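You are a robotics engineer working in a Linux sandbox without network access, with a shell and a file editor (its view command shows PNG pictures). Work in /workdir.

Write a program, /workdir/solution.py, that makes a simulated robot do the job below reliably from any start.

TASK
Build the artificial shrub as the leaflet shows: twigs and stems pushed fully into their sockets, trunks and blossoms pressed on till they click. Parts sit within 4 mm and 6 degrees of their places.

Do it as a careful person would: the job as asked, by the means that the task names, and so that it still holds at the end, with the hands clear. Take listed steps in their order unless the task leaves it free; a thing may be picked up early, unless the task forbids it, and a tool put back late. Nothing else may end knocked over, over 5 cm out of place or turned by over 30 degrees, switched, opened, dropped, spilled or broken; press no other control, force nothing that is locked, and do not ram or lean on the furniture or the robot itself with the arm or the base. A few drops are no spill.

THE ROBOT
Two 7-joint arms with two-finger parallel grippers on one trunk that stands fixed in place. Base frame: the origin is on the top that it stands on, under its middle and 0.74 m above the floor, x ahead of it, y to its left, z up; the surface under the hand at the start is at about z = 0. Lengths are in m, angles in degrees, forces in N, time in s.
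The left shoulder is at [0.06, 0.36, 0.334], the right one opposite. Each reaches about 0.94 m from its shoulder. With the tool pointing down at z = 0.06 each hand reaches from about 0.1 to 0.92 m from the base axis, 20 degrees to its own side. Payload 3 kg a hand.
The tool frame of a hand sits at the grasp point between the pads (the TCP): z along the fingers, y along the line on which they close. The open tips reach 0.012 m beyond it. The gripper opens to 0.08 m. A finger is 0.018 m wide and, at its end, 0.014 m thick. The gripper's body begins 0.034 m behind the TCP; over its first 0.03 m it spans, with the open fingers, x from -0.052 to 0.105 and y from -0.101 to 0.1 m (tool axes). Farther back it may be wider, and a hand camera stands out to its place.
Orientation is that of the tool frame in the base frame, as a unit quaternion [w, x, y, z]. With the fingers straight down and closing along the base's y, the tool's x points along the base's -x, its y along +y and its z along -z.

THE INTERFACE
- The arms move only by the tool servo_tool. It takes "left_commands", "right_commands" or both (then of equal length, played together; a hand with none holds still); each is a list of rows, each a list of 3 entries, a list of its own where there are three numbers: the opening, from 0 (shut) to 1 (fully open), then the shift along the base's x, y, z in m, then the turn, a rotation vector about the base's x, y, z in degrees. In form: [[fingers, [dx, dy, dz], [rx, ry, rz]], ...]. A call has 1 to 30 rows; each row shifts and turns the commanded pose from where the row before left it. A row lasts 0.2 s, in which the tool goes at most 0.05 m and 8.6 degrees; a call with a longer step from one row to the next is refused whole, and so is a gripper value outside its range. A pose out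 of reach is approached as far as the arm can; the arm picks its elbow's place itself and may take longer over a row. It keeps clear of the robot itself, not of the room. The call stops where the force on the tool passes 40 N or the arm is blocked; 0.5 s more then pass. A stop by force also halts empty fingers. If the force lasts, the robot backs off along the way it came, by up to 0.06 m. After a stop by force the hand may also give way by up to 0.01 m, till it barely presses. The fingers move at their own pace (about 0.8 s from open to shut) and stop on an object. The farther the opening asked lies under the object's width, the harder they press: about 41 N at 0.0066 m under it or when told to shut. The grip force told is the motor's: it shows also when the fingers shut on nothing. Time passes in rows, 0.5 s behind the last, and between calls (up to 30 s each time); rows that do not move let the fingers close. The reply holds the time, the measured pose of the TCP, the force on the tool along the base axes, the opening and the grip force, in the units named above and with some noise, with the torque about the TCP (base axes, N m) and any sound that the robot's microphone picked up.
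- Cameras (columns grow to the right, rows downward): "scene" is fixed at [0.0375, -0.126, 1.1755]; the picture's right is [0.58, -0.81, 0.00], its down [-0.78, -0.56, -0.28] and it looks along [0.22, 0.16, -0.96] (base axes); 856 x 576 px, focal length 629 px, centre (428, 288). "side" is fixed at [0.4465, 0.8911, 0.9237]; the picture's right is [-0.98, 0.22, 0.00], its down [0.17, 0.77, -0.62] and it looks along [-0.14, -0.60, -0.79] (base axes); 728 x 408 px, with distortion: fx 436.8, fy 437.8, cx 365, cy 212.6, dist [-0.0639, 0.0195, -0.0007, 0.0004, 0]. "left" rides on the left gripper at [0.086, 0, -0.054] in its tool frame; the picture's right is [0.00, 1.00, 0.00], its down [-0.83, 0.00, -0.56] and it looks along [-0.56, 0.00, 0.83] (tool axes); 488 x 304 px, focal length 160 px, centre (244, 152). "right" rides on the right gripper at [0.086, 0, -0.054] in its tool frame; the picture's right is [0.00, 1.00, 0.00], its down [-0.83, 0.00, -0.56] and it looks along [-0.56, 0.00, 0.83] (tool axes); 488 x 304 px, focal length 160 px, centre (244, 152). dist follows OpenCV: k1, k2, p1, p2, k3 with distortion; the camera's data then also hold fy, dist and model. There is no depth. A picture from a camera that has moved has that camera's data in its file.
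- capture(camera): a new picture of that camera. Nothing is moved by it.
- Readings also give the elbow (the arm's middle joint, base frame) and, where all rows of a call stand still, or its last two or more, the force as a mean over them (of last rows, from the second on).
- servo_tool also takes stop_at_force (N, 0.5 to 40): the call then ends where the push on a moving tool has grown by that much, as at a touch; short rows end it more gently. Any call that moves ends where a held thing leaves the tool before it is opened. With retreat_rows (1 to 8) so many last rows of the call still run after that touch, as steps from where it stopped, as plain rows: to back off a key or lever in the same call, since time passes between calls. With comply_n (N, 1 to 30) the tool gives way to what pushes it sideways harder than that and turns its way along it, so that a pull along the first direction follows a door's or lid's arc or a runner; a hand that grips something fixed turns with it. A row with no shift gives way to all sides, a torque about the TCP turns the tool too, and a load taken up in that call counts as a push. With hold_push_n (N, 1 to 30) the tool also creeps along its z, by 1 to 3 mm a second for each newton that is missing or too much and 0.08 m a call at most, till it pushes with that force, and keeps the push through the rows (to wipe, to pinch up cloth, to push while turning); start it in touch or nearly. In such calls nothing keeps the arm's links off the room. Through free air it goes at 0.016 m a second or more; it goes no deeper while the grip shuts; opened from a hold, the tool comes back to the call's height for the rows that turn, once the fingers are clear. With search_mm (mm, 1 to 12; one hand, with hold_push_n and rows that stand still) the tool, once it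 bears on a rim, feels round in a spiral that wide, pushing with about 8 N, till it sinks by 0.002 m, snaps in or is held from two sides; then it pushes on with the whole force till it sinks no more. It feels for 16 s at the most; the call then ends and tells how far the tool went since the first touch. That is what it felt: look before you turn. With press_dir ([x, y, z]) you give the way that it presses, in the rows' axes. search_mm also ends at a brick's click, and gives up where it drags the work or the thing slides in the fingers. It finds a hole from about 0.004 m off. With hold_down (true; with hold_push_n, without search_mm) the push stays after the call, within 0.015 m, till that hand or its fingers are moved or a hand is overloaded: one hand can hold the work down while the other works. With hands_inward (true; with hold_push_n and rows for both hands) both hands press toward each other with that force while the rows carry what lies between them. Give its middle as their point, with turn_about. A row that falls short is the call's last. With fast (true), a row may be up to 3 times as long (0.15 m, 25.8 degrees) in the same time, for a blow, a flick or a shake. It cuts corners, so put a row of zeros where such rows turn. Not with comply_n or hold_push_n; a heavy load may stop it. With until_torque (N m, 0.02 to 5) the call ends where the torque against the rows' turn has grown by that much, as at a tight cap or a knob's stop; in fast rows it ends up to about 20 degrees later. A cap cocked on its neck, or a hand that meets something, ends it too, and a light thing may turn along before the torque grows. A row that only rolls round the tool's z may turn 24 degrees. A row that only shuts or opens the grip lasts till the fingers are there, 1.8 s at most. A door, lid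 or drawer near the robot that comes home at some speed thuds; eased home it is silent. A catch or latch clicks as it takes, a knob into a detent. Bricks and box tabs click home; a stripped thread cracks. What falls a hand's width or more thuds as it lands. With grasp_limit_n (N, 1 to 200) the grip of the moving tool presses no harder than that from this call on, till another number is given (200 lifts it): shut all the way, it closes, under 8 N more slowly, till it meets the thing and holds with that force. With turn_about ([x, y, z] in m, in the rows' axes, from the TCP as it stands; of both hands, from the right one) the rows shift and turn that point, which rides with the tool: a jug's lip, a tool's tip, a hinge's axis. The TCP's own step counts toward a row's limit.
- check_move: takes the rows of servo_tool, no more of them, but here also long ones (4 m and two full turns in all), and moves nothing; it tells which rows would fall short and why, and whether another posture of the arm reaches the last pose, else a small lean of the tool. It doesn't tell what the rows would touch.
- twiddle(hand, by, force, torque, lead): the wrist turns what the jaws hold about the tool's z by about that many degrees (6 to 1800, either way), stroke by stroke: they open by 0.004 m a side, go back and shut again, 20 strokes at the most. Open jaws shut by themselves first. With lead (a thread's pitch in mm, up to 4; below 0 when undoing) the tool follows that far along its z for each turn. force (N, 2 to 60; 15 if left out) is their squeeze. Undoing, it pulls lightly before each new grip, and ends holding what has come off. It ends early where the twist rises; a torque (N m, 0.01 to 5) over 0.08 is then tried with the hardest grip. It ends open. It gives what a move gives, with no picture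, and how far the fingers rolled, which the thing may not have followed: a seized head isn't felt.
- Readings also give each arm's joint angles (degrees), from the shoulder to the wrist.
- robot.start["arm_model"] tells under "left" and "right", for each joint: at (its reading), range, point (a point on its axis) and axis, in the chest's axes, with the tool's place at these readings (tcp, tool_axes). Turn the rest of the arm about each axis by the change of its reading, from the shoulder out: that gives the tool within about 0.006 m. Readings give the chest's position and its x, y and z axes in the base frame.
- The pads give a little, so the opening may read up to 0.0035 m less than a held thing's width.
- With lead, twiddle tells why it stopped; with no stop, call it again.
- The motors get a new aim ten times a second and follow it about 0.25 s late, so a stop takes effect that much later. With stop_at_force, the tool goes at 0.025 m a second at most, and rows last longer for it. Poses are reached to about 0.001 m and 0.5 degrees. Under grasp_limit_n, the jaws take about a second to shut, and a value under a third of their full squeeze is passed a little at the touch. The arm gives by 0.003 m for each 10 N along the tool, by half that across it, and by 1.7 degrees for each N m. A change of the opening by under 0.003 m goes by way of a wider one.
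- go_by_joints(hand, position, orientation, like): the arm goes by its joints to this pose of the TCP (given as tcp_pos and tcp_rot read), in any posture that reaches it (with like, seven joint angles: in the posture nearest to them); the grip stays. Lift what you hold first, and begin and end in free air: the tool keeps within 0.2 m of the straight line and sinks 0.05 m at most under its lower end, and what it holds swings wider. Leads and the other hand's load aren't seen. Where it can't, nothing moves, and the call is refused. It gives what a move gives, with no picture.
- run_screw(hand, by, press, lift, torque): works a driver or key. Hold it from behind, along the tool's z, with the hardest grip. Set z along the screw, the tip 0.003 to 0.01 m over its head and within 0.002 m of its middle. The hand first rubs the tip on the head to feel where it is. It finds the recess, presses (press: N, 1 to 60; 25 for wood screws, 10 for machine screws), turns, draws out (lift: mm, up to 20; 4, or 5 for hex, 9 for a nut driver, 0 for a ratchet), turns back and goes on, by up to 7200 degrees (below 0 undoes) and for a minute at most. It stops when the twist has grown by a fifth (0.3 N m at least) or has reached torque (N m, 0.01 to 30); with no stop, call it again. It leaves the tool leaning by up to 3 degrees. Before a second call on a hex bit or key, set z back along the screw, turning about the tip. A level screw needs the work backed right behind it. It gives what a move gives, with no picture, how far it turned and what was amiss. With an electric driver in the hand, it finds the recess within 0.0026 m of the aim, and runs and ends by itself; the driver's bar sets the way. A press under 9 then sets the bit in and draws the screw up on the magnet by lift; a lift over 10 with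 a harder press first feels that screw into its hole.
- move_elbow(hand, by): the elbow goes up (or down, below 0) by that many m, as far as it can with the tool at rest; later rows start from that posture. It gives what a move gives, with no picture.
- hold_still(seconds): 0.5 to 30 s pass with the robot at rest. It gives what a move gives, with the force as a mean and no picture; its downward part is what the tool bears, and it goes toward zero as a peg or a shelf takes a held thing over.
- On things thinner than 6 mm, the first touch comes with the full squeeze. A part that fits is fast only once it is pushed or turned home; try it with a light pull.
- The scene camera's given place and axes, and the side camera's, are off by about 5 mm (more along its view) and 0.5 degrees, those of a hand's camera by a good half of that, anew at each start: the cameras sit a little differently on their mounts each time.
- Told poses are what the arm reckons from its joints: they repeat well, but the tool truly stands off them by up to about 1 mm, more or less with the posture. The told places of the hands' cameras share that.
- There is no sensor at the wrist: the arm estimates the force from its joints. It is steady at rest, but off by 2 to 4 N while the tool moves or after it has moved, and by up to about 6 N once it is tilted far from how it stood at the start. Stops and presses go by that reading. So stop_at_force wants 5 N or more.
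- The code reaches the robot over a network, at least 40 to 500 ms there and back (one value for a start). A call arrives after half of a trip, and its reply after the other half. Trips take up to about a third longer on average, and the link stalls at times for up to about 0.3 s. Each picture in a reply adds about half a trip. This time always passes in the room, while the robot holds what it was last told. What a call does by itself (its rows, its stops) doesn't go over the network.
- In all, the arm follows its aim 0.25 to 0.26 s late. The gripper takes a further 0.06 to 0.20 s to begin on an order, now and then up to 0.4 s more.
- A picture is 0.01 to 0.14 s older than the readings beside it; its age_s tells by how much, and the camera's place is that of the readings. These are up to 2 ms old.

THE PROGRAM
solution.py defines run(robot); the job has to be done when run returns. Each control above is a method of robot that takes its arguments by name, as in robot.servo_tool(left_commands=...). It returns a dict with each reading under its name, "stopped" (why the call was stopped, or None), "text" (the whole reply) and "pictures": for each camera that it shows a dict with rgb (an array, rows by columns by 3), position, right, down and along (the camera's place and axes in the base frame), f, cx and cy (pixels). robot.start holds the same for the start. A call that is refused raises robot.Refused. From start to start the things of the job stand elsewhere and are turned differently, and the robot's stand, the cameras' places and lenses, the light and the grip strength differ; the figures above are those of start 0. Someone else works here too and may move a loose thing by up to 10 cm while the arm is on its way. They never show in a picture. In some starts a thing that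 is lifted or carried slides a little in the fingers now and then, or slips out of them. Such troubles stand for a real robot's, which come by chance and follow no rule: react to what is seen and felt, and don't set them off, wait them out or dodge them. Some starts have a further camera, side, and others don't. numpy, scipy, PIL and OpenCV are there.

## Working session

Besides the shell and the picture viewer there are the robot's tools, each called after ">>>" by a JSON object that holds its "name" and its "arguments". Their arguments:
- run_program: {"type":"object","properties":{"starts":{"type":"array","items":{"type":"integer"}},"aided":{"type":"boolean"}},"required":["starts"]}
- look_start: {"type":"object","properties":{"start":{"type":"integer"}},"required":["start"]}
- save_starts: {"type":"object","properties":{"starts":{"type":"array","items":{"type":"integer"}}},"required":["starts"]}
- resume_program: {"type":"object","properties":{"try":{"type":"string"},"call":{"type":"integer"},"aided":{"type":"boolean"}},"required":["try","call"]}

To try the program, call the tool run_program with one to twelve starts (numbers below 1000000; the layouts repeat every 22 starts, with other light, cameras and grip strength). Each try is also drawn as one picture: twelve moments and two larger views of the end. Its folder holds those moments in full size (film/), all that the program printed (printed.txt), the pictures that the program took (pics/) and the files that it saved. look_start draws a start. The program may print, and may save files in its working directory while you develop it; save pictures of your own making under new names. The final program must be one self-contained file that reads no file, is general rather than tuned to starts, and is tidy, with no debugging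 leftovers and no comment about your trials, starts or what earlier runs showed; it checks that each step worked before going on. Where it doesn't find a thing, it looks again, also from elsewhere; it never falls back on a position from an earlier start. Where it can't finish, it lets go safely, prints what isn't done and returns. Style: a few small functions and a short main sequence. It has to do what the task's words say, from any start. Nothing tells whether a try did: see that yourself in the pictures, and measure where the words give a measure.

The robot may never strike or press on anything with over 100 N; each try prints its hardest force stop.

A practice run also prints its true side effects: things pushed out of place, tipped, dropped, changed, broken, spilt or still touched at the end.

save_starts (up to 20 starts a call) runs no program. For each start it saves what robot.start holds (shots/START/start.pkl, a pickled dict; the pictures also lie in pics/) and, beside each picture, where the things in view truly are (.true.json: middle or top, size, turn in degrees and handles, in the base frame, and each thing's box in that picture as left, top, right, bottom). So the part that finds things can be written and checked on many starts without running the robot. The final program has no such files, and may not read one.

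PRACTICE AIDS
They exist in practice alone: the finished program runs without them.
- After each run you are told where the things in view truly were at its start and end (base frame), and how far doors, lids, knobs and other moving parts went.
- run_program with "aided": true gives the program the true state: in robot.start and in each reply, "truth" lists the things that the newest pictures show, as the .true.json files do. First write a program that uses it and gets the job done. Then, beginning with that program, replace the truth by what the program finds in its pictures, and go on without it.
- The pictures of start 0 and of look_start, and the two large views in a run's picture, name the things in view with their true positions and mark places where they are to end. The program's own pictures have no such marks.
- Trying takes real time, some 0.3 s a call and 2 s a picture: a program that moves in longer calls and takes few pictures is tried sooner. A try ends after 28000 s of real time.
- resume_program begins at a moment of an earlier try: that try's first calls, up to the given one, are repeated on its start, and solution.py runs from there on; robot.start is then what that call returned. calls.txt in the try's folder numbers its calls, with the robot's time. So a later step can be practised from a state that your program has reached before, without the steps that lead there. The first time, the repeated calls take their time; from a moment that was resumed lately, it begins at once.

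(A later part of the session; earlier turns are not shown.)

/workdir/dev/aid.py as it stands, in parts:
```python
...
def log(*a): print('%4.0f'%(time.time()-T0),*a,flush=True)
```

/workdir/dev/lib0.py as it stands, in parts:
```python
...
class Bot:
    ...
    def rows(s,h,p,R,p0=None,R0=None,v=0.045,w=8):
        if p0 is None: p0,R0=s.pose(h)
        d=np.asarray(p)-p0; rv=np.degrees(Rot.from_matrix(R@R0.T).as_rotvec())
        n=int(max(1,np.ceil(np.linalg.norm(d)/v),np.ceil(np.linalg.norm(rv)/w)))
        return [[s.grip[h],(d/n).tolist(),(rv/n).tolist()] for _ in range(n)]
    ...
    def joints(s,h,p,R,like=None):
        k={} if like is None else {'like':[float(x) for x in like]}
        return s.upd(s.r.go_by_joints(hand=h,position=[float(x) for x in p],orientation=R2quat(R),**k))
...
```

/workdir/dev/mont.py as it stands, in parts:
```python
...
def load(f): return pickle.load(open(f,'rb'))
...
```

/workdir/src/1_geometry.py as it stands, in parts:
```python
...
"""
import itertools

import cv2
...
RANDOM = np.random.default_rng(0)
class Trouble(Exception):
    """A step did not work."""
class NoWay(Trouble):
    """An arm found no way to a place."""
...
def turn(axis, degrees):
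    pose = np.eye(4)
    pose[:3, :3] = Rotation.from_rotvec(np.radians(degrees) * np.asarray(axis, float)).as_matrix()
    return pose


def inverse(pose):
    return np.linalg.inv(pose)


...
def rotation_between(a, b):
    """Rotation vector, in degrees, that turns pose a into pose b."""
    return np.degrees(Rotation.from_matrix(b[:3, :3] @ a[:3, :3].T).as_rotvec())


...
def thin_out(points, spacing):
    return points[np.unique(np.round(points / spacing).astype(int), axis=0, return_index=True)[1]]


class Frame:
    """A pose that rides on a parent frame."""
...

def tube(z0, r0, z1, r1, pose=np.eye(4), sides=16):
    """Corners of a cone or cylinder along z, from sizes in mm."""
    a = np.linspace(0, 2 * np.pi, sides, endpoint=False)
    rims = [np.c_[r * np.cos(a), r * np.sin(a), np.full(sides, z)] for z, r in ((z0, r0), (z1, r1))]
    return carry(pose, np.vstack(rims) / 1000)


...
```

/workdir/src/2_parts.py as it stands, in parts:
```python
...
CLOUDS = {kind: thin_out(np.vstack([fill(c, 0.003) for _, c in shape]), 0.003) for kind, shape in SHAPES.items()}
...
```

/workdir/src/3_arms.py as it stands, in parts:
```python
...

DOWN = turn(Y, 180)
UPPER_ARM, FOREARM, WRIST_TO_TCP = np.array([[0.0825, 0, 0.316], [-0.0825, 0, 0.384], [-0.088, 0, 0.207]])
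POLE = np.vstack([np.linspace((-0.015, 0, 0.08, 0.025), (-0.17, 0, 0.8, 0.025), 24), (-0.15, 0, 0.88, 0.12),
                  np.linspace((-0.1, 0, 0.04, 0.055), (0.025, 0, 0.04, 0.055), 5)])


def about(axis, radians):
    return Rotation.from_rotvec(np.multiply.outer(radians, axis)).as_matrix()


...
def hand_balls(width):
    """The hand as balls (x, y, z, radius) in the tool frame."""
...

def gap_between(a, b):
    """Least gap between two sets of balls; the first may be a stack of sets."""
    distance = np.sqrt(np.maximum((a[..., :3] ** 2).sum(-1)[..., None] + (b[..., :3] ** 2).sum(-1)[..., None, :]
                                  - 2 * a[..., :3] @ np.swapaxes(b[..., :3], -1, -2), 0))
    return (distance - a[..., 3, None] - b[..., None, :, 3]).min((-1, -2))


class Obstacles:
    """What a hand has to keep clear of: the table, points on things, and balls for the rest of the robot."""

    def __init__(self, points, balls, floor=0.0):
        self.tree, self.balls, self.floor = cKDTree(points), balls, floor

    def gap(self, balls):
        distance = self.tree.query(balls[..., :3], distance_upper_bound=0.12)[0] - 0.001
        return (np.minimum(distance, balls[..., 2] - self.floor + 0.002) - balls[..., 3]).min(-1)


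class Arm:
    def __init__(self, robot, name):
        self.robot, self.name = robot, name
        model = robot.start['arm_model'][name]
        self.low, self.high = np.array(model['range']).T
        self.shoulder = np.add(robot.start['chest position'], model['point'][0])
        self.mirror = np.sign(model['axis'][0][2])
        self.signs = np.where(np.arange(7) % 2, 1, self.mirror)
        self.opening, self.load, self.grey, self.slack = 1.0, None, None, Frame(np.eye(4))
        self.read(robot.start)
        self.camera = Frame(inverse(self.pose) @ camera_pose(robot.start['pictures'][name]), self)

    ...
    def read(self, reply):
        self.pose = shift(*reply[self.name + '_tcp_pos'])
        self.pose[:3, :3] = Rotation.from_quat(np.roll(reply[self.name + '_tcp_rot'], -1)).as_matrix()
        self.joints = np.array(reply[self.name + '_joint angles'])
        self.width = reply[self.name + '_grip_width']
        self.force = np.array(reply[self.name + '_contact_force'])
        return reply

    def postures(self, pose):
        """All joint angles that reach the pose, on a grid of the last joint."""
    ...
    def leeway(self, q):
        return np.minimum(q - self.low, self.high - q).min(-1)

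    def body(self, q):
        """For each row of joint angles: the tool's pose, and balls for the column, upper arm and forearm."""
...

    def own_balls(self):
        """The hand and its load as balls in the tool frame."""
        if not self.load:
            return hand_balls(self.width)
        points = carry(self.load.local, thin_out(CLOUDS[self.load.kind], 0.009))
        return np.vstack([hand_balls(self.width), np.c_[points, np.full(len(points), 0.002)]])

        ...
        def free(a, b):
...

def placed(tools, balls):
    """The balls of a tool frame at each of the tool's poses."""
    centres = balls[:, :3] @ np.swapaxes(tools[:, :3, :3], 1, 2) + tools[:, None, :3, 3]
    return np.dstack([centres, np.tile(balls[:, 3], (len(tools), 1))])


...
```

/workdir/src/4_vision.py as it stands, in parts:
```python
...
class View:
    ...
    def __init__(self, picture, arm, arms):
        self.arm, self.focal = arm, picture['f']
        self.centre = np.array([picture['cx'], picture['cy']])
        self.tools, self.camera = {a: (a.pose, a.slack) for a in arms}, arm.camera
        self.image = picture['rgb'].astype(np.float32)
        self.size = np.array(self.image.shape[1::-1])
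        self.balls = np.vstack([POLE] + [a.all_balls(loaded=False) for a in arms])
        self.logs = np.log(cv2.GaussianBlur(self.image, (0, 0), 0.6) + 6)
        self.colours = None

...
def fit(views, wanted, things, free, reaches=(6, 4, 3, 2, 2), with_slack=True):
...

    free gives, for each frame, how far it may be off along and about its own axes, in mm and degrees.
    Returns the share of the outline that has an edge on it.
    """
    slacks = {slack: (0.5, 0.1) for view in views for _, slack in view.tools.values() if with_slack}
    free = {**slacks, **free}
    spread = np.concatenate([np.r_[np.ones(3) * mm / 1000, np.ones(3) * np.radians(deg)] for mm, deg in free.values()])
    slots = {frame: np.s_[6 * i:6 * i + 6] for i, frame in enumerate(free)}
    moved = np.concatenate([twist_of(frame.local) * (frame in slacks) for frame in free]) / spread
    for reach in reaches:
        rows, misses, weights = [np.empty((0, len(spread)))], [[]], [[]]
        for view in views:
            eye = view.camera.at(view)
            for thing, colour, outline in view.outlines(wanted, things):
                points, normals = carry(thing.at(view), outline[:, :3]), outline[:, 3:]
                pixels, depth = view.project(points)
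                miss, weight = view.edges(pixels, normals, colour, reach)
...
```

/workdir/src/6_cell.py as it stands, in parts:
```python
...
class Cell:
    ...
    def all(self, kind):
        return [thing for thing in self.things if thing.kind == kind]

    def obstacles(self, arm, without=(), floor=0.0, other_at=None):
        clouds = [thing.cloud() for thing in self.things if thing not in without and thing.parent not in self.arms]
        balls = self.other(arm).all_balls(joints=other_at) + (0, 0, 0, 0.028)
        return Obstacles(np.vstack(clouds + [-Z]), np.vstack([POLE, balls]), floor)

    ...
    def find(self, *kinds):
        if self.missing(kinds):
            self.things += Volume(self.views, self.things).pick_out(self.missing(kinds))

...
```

View /workdir/tmp/m.png

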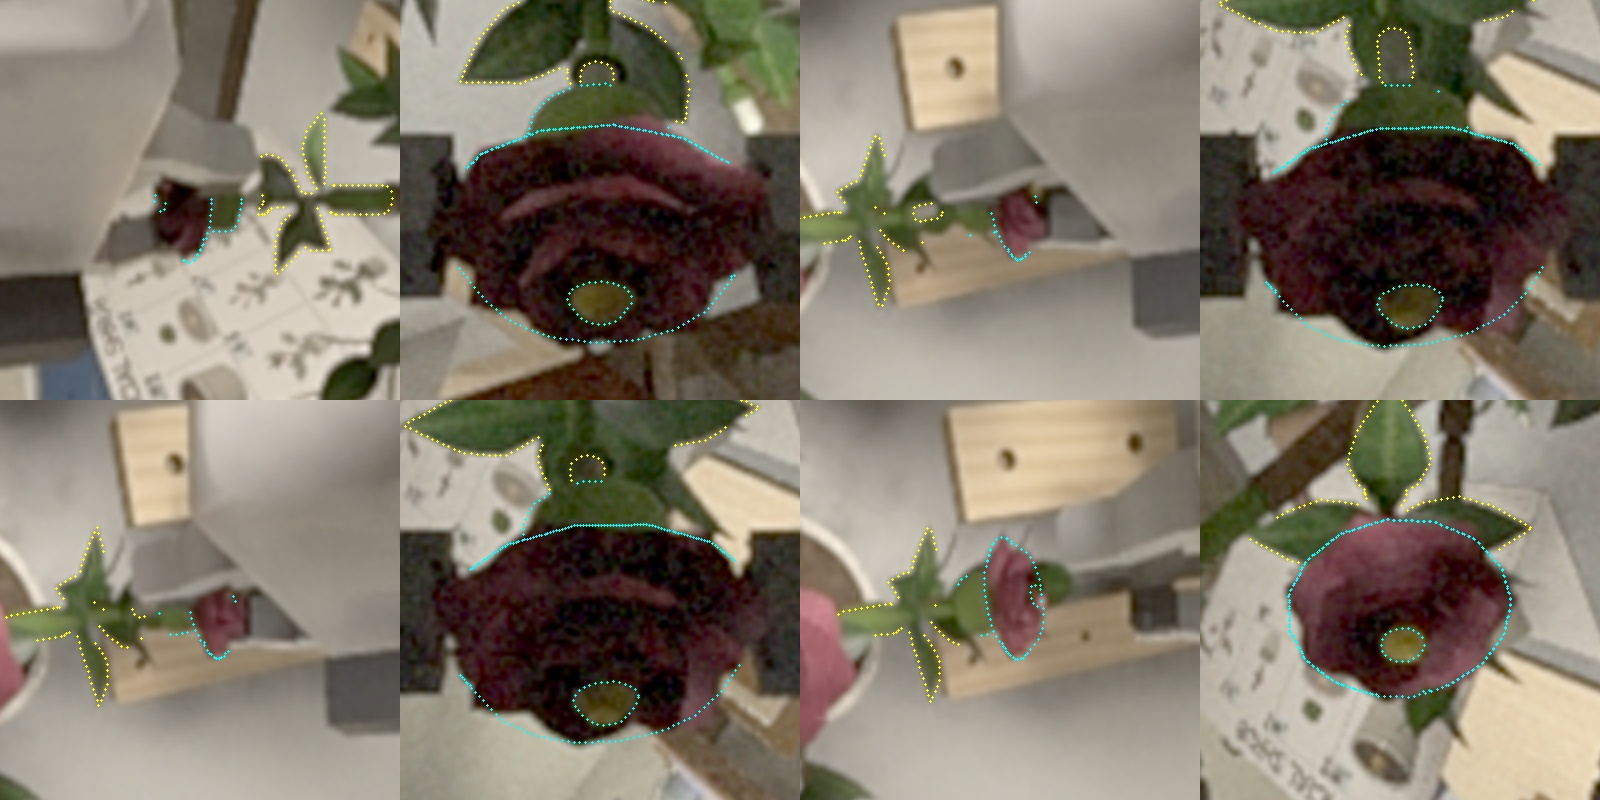

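```bash
cd /workdir
mkdir -p old; cp -r src old/src_a; python3 - <<'E'
p='src/3_arms.py'; s=open(p).read()
a=s.index("class Obstacles:"); b=s.index("class Arm:")
s=s[:a]+'''class Obstacles:
    """What a hand has to keep clear of: the table, the room round it, points on things, and the rest of the robot."""

    def __init__(self, points, balls, floor=0.0):
        self.tree, self.balls, self.floor = cKDTree(points), balls, floor

    def gap(self, balls):
        x, y, z, radius = np.moveaxis(balls, -1, 0)
        things = self.tree.query(balls[..., :3], distance_upper_bound=0.1)[0] - 0.001
        room = np.maximum(np.minimum(0.45 - abs(x - 0.3), 0.9 - abs(y)), z - 0.3)
        return (np.minimum(np.minimum(things, room), z - self.floor + 0.002) - radius).min(-1)


'''+s[b:]
s=s.replace("""        self.low, self.high = np.array(model['range']).T
""","""        self.low, self.high = np.array(model['range'], float).T
        self.low[5] = LEAST_WRIST_BEND
""")
s=s.replace("""        self.opening, self.load, self.grey, self.slack = 1.0, None, None, Frame(np.eye(4))
        self.read(robot.start)
""","""        self.opening, self.load, self.grey, self.slack = 1.0, None, None, Play()
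        self.grip = Play(self)
        self.read(robot.start)
        self.aim = self.pose
""")
s=s.replace("DOWN = turn(Y, 180)\n","""DOWN = turn(Y, 180)
LEAST_WRIST_BEND = 6
LEVERS = np.radians([0.65, 0.65, 0.5, 0.55, 0.35, 0.35, 0.12])
Plan = namedtuple('Plan', 'cost posture')
""")
a=s.index("    def own_balls(self):"); b=s.index("def placed(")
s=s[:a]+'''    def held(self):
        """The load's pose in the tool frame."""
        return self.grip.local @ self.load.local

    def own_balls(self):
        """The hand and its load as balls in the tool frame."""
        hand = hand_balls(self.width)
        return np.vstack([hand, placed(self.held(), part_balls(self.load.kind))]) if self.load else hand

    def all_balls(self, joints):
        tool, *links = self.body(joints)
        return np.hstack([*links, placed(tool, hand_balls(self.width))])[0]

    def gaps(self, q, balls, obstacles):
        """The least gap, for each row of joint angles, with these balls riding on the tool.

        Gaps to the robot itself have their margins taken off already, and so count tenfold.
        """
        tool, column, upper, fore = self.body(q)
        hand = placed(tool, balls)
        own = np.min([gap_between(np.hstack([upper, fore, hand]), obstacles.balls) - 0.014,
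                      gap_between(hand, np.hstack([column, upper])) - 0.03, gap_between(fore[:, 3:], column) - 0.02,
                      gap_between(hand[:, balls[:, 2] > -0.12], fore[:, :6]) + 0.02], axis=0)
        return np.min([obstacles.gap(hand), obstacles.gap(np.hstack([upper[:, 3:], fore])) - 0.012, 10 * own], axis=0)

    def plan(self, poses, balls, obstacles, margin):
        """The best way through poses that follow each other closely, or None."""
        room = obstacles.gap(placed(np.array(poses), balls)).min()
        q = self.postures(poses[0]) if room > margin else ()
        if not len(q):
            return None
        cost = np.abs(q - self.joints).mean(1) / 200 - self.body(q)[2][:, -1, 2] + 60 * max(0.012 - room, 0)
        chain = [q]
        for pose in poses[1:]:
            options = self.postures(pose)
            if not len(options):
                return None
            distance = np.abs(q[:, None] - options).max(-1)
            q = options[distance.argmin(1)]
            cost += np.where(distance.min(1) > 30, np.inf, distance.min(1) / 100)
            chain.append(q)
        chain = np.array(chain)
        cost += np.maximum(20 - self.leeway(chain).min(0), 0) ** 2 / 200
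        best = [i for i in np.argsort(cost)[:48:3] if np.isfinite(cost[i])]
        for some in filter(None, (best[:2], best[2:])):
            gaps = self.gaps(chain[:, some].reshape(-1, 7), balls, obstacles).reshape(len(poses), -1).min(0)
            costs = cost[some] + 20 * np.maximum(min(room, 0.03) - gaps, 0) + np.where(gaps > margin, 0, np.inf)
            if np.isfinite(costs.min()):
                return Plan(costs.min(), chain[0, some[costs.argmin()]])
        return None

    def route(self, goal, obstacles, effort):
        """Joint waypoints to the goal, by growing a tree from each end and shortening what they find."""
        balls, ends = self.own_balls(), np.array([self.joints, goal])
        end_gaps = self.gaps(ends, balls, obstacles) - 0.002

        def advance(a, b):
            """The farthest point on the line from a to b that is reached with the margin."""
            q = np.linspace(a, b, int(joint_distance(a, b) / 0.015) + 2)
            needed = np.minimum((end_gaps + 0.05 * joint_distance(q[:, None], ends)).min(1), margin)
            for i in range(1, len(q), 8):
                blocked = self.gaps(q[i:i + 8], balls, obstacles) < needed[i:i + 8]
                if blocked.any():
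                    return q[i + blocked.argmax() - 1]
            return b

        trees = [[[ends[0]]], [[ends[1]]]]
        aim = ends[0]
        for step in range(effort):
            margin, paths = max(0.03 - step / 10000, 0.008), []
            for tree in trees[::1 if step % 2 else -1]:
                paths.append(tree[joint_distance(np.array([path[-1] for path in tree]), aim).argmin()])
                aim, wanted = advance(paths[-1][-1], aim), aim
                if joint_distance(aim, paths[-1][-1]) > 0:
                    tree.append(paths[-1] + [aim])
            if aim is wanted:
                way = paths[0] + [aim] + paths[1][::-1]
                log('  route', step) if step > 60 else 0  #dbg
                return shorten(way if step % 2 else way[::-1], lambda a, b: advance(a, b) is b)[1:]
            tree = trees[step % 2]
            aim = np.clip(RANDOM.normal(tree[RANDOM.integers(len(tree))][-1], RANDOM.choice((8, 20, 50))), self.low + 4, self.high - 4)
        raise NoWay(f'there is no free way for the {self.name} arm')

    def travel(self, goal, obstacles, effort=2000):
        """Go by the joints to a posture, round the obstacles."""
        for _ in range(8):
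            if all(self.follow(q, obstacles) for q in self.route(goal, obstacles, effort)):
                return
            if np.abs(self.body(goal)[0][0] - self.pose).max() < 0.002:
                return
        raise NoWay(f'the {self.name} arm did not get to its place')

    def follow(self, goal, obstacles):
        """Hop along the line to a posture, in shorter hops near things. Tells whether the arm kept to the line."""
        path = np.linspace(self.joints, goal, int(np.abs(goal - self.joints).max() / 5) + 2)
        tools = self.body(path)[0]
        room = obstacles.gap(placed(tools, self.own_balls()))
        at = 0
        while at < len(path) - 1:
            end = at + 1
            while end + 1 < len(path) and is_direct(tools[at:end + 2, :3, 3]) and 5 * (end - at) < 20 + 1200 * room[at:end + 2].min():
                end += 1
            try:
                self.hop(tools[end], path[end])
            except self.robot.Refused as refusal:
                log('refused', refusal, self.joints, path[end].round())  #dbg
                for tool in tools[at + 1:end + 1]:
                    self.move(tool, 0.04)
            at = end
            if np.abs(self.joints - path[at]).max() > 8:
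                log('off', self.name, path[at].round(), self.joints.round())  #dbg
                return False
        return True

    def hop(self, pose, like):
        reply = self.robot.go_by_joints(hand=self.name, position=pose[:3, 3].tolist(), like=like.tolist(),
                                        orientation=np.roll(Rotation.from_matrix(pose[:3, :3]).as_quat(), 1).tolist())
        self.slack, self.aim = Play(), pose
        self.take_in(reply)

    def take_in(self, reply):
        self.read(reply)
        if reply['stopped']:
            self.aim = self.pose
            raise Trouble(f'the {self.name} arm was stopped: {reply["stopped"]}')
        return reply

    def servo(self, way, spin=0 * Z, rows=1, **options):
        """Shift and turn the commanded pose, in equal rows."""
        steps = np.diff(np.round(np.linspace(0 * Z, way, rows + 1), 4), axis=0)
        spins = np.diff(np.round(np.linspace(0 * Z, spin, rows + 1), 1), axis=0)
        commands = [[self.opening, step.tolist(), spin.tolist()] for step, spin in zip(steps, spins)]
        place = self.aim[:3, 3] + steps.sum(0)
        self.aim = turn(spins.sum(0), 1) @ self.aim
        self.aim[:3, 3] = place
        return self.take_in(self.robot.servo_tool(**{self.name + '_commands': commands}, **options))

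    def move(self, pose, step):
        """Move the tool straight through free air to a told pose. Returns by how much it missed."""
        way, spin = pose[:3, 3] - self.aim[:3, 3], rotation_between(self.aim, pose)
        self.servo(way, spin, int(min(max(np.linalg.norm(way) / step, np.linalg.norm(spin) / 6) + 1, 30)))
        miss = max(np.linalg.norm(self.lag()), np.linalg.norm(rotation_between(self.aim, self.pose)) / 600)
        if miss > 0.0012:
            log('    miss', (self.lag() * 1000).round(1), rotation_between(self.aim, self.pose).round(1))  #dbg
            self.aim = self.pose
        return miss

    def glide(self, pose, step=0.03):
        """Move the tool straight through free air, and make sure that it got there."""
        pose = pose @ inverse(self.slack.local)
        if self.move(pose, step) > 0.0012 and self.move(pose, step) > 0.004:
            raise Trouble(f'the {self.name} arm fell short')

    def lag(self):
        """How far the tool is held back from where it was told to go."""
        return self.aim[:3, 3] - self.pose[:3, 3]

    def set_fingers(self, width, **options):
        self.opening = float(np.clip(width / 0.08, 0, 1))
        self.servo(0 * Z, **options)


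def joint_distance(a, b):
    return np.linalg.norm((a - b) * LEVERS, axis=-1)


def is_direct(path):
    """Whether a hop may take this path of the tool."""
    strays = np.linalg.norm(path - np.linspace(path[0], path[-1], len(path)), axis=1).max()
    return strays < 0.1 and path[:, 2].min() > min(path[0, 2], path[-1, 2]) - 0.03


def placed(poses, balls):
    """The balls of a frame at its pose, or at each of its poses."""
    centres = balls[:, :3] @ np.swapaxes(poses[..., :3, :3], -1, -2) + poses[..., None, :3, 3]
    return np.concatenate([centres, 0 * centres[..., :1] + balls[:, 3:]], -1)


def shorten(way, free):
    for _ in range(2):
        dense = [q for a, b in zip(way, way[1:]) for q in (a, (a + b) / 2)] + [way[-1]]
        way, at = [dense[0]], 0
        while at < len(dense) - 1:
            at = next(i for i in range(len(dense) - 1, at, -1) if i == at + 1 or free(dense[at], dense[i]))
            way.append(dense[at])
        way.reverse()
    return way

'''
s=s.replace('''def gap_between(''','''@functools.cache
def part_balls(kind):
    points = thin_out(CLOUDS[kind], 0.01)
    return np.c_[points, np.full(len(points), 0.002)]


def gap_between(''')
s=s.replace('''    return Rotation.from_rotvec(np.multiply.outer(radians, axis)).as_matrix()
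''','''    """Rotation matrices about one axis."""
    cross, radians = np.cross(np.eye(3), axis), radians[:, None, None]
    return np.eye(3) + np.sin(radians) * cross + (1 - np.cos(radians)) * (cross @ cross)
''')
open(p,'w').write(s)
p='src/1_geometry.py'; s=open(p).read()
s=s.replace("import itertools\n","import functools\nimport itertools\nfrom collections import namedtuple\n")
s=s.replace('''def tube(''','''class Play(Frame):
    """A small unknown offset, which a fit keeps near zero."""

    def __init__(self, parent=None):
        super().__init__(np.eye(4), parent)


def tube(''')
open(p,'w').write(s)
p='src/4_vision.py'; s=open(p).read()
s=s.replace("(frame in slacks) for frame","isinstance(frame, Play) for frame").replace("a.all_balls(loaded=False)","a.all_balls(a.joints)")
open(p,'w').write(s)
E
python3 - <<'E'
import numpy as np
from scipy.spatial.transform import Rotation
X,Y,Z=np.eye(3)
for ax in (X,Y,Z):
    r=np.array([.3]); cross=np.cross(np.eye(3),ax); R=np.eye(3)+np.sin(r)*cross+(1-np.cos(r))*(cross@cross)
    print(np.abs(R-Rotation.from_rotvec(ax*.3).as_matrix()).max())
E
```

```text
1.1102230246251565e-16
1.1102230246251565e-16
1.1102230246251565e-16
```

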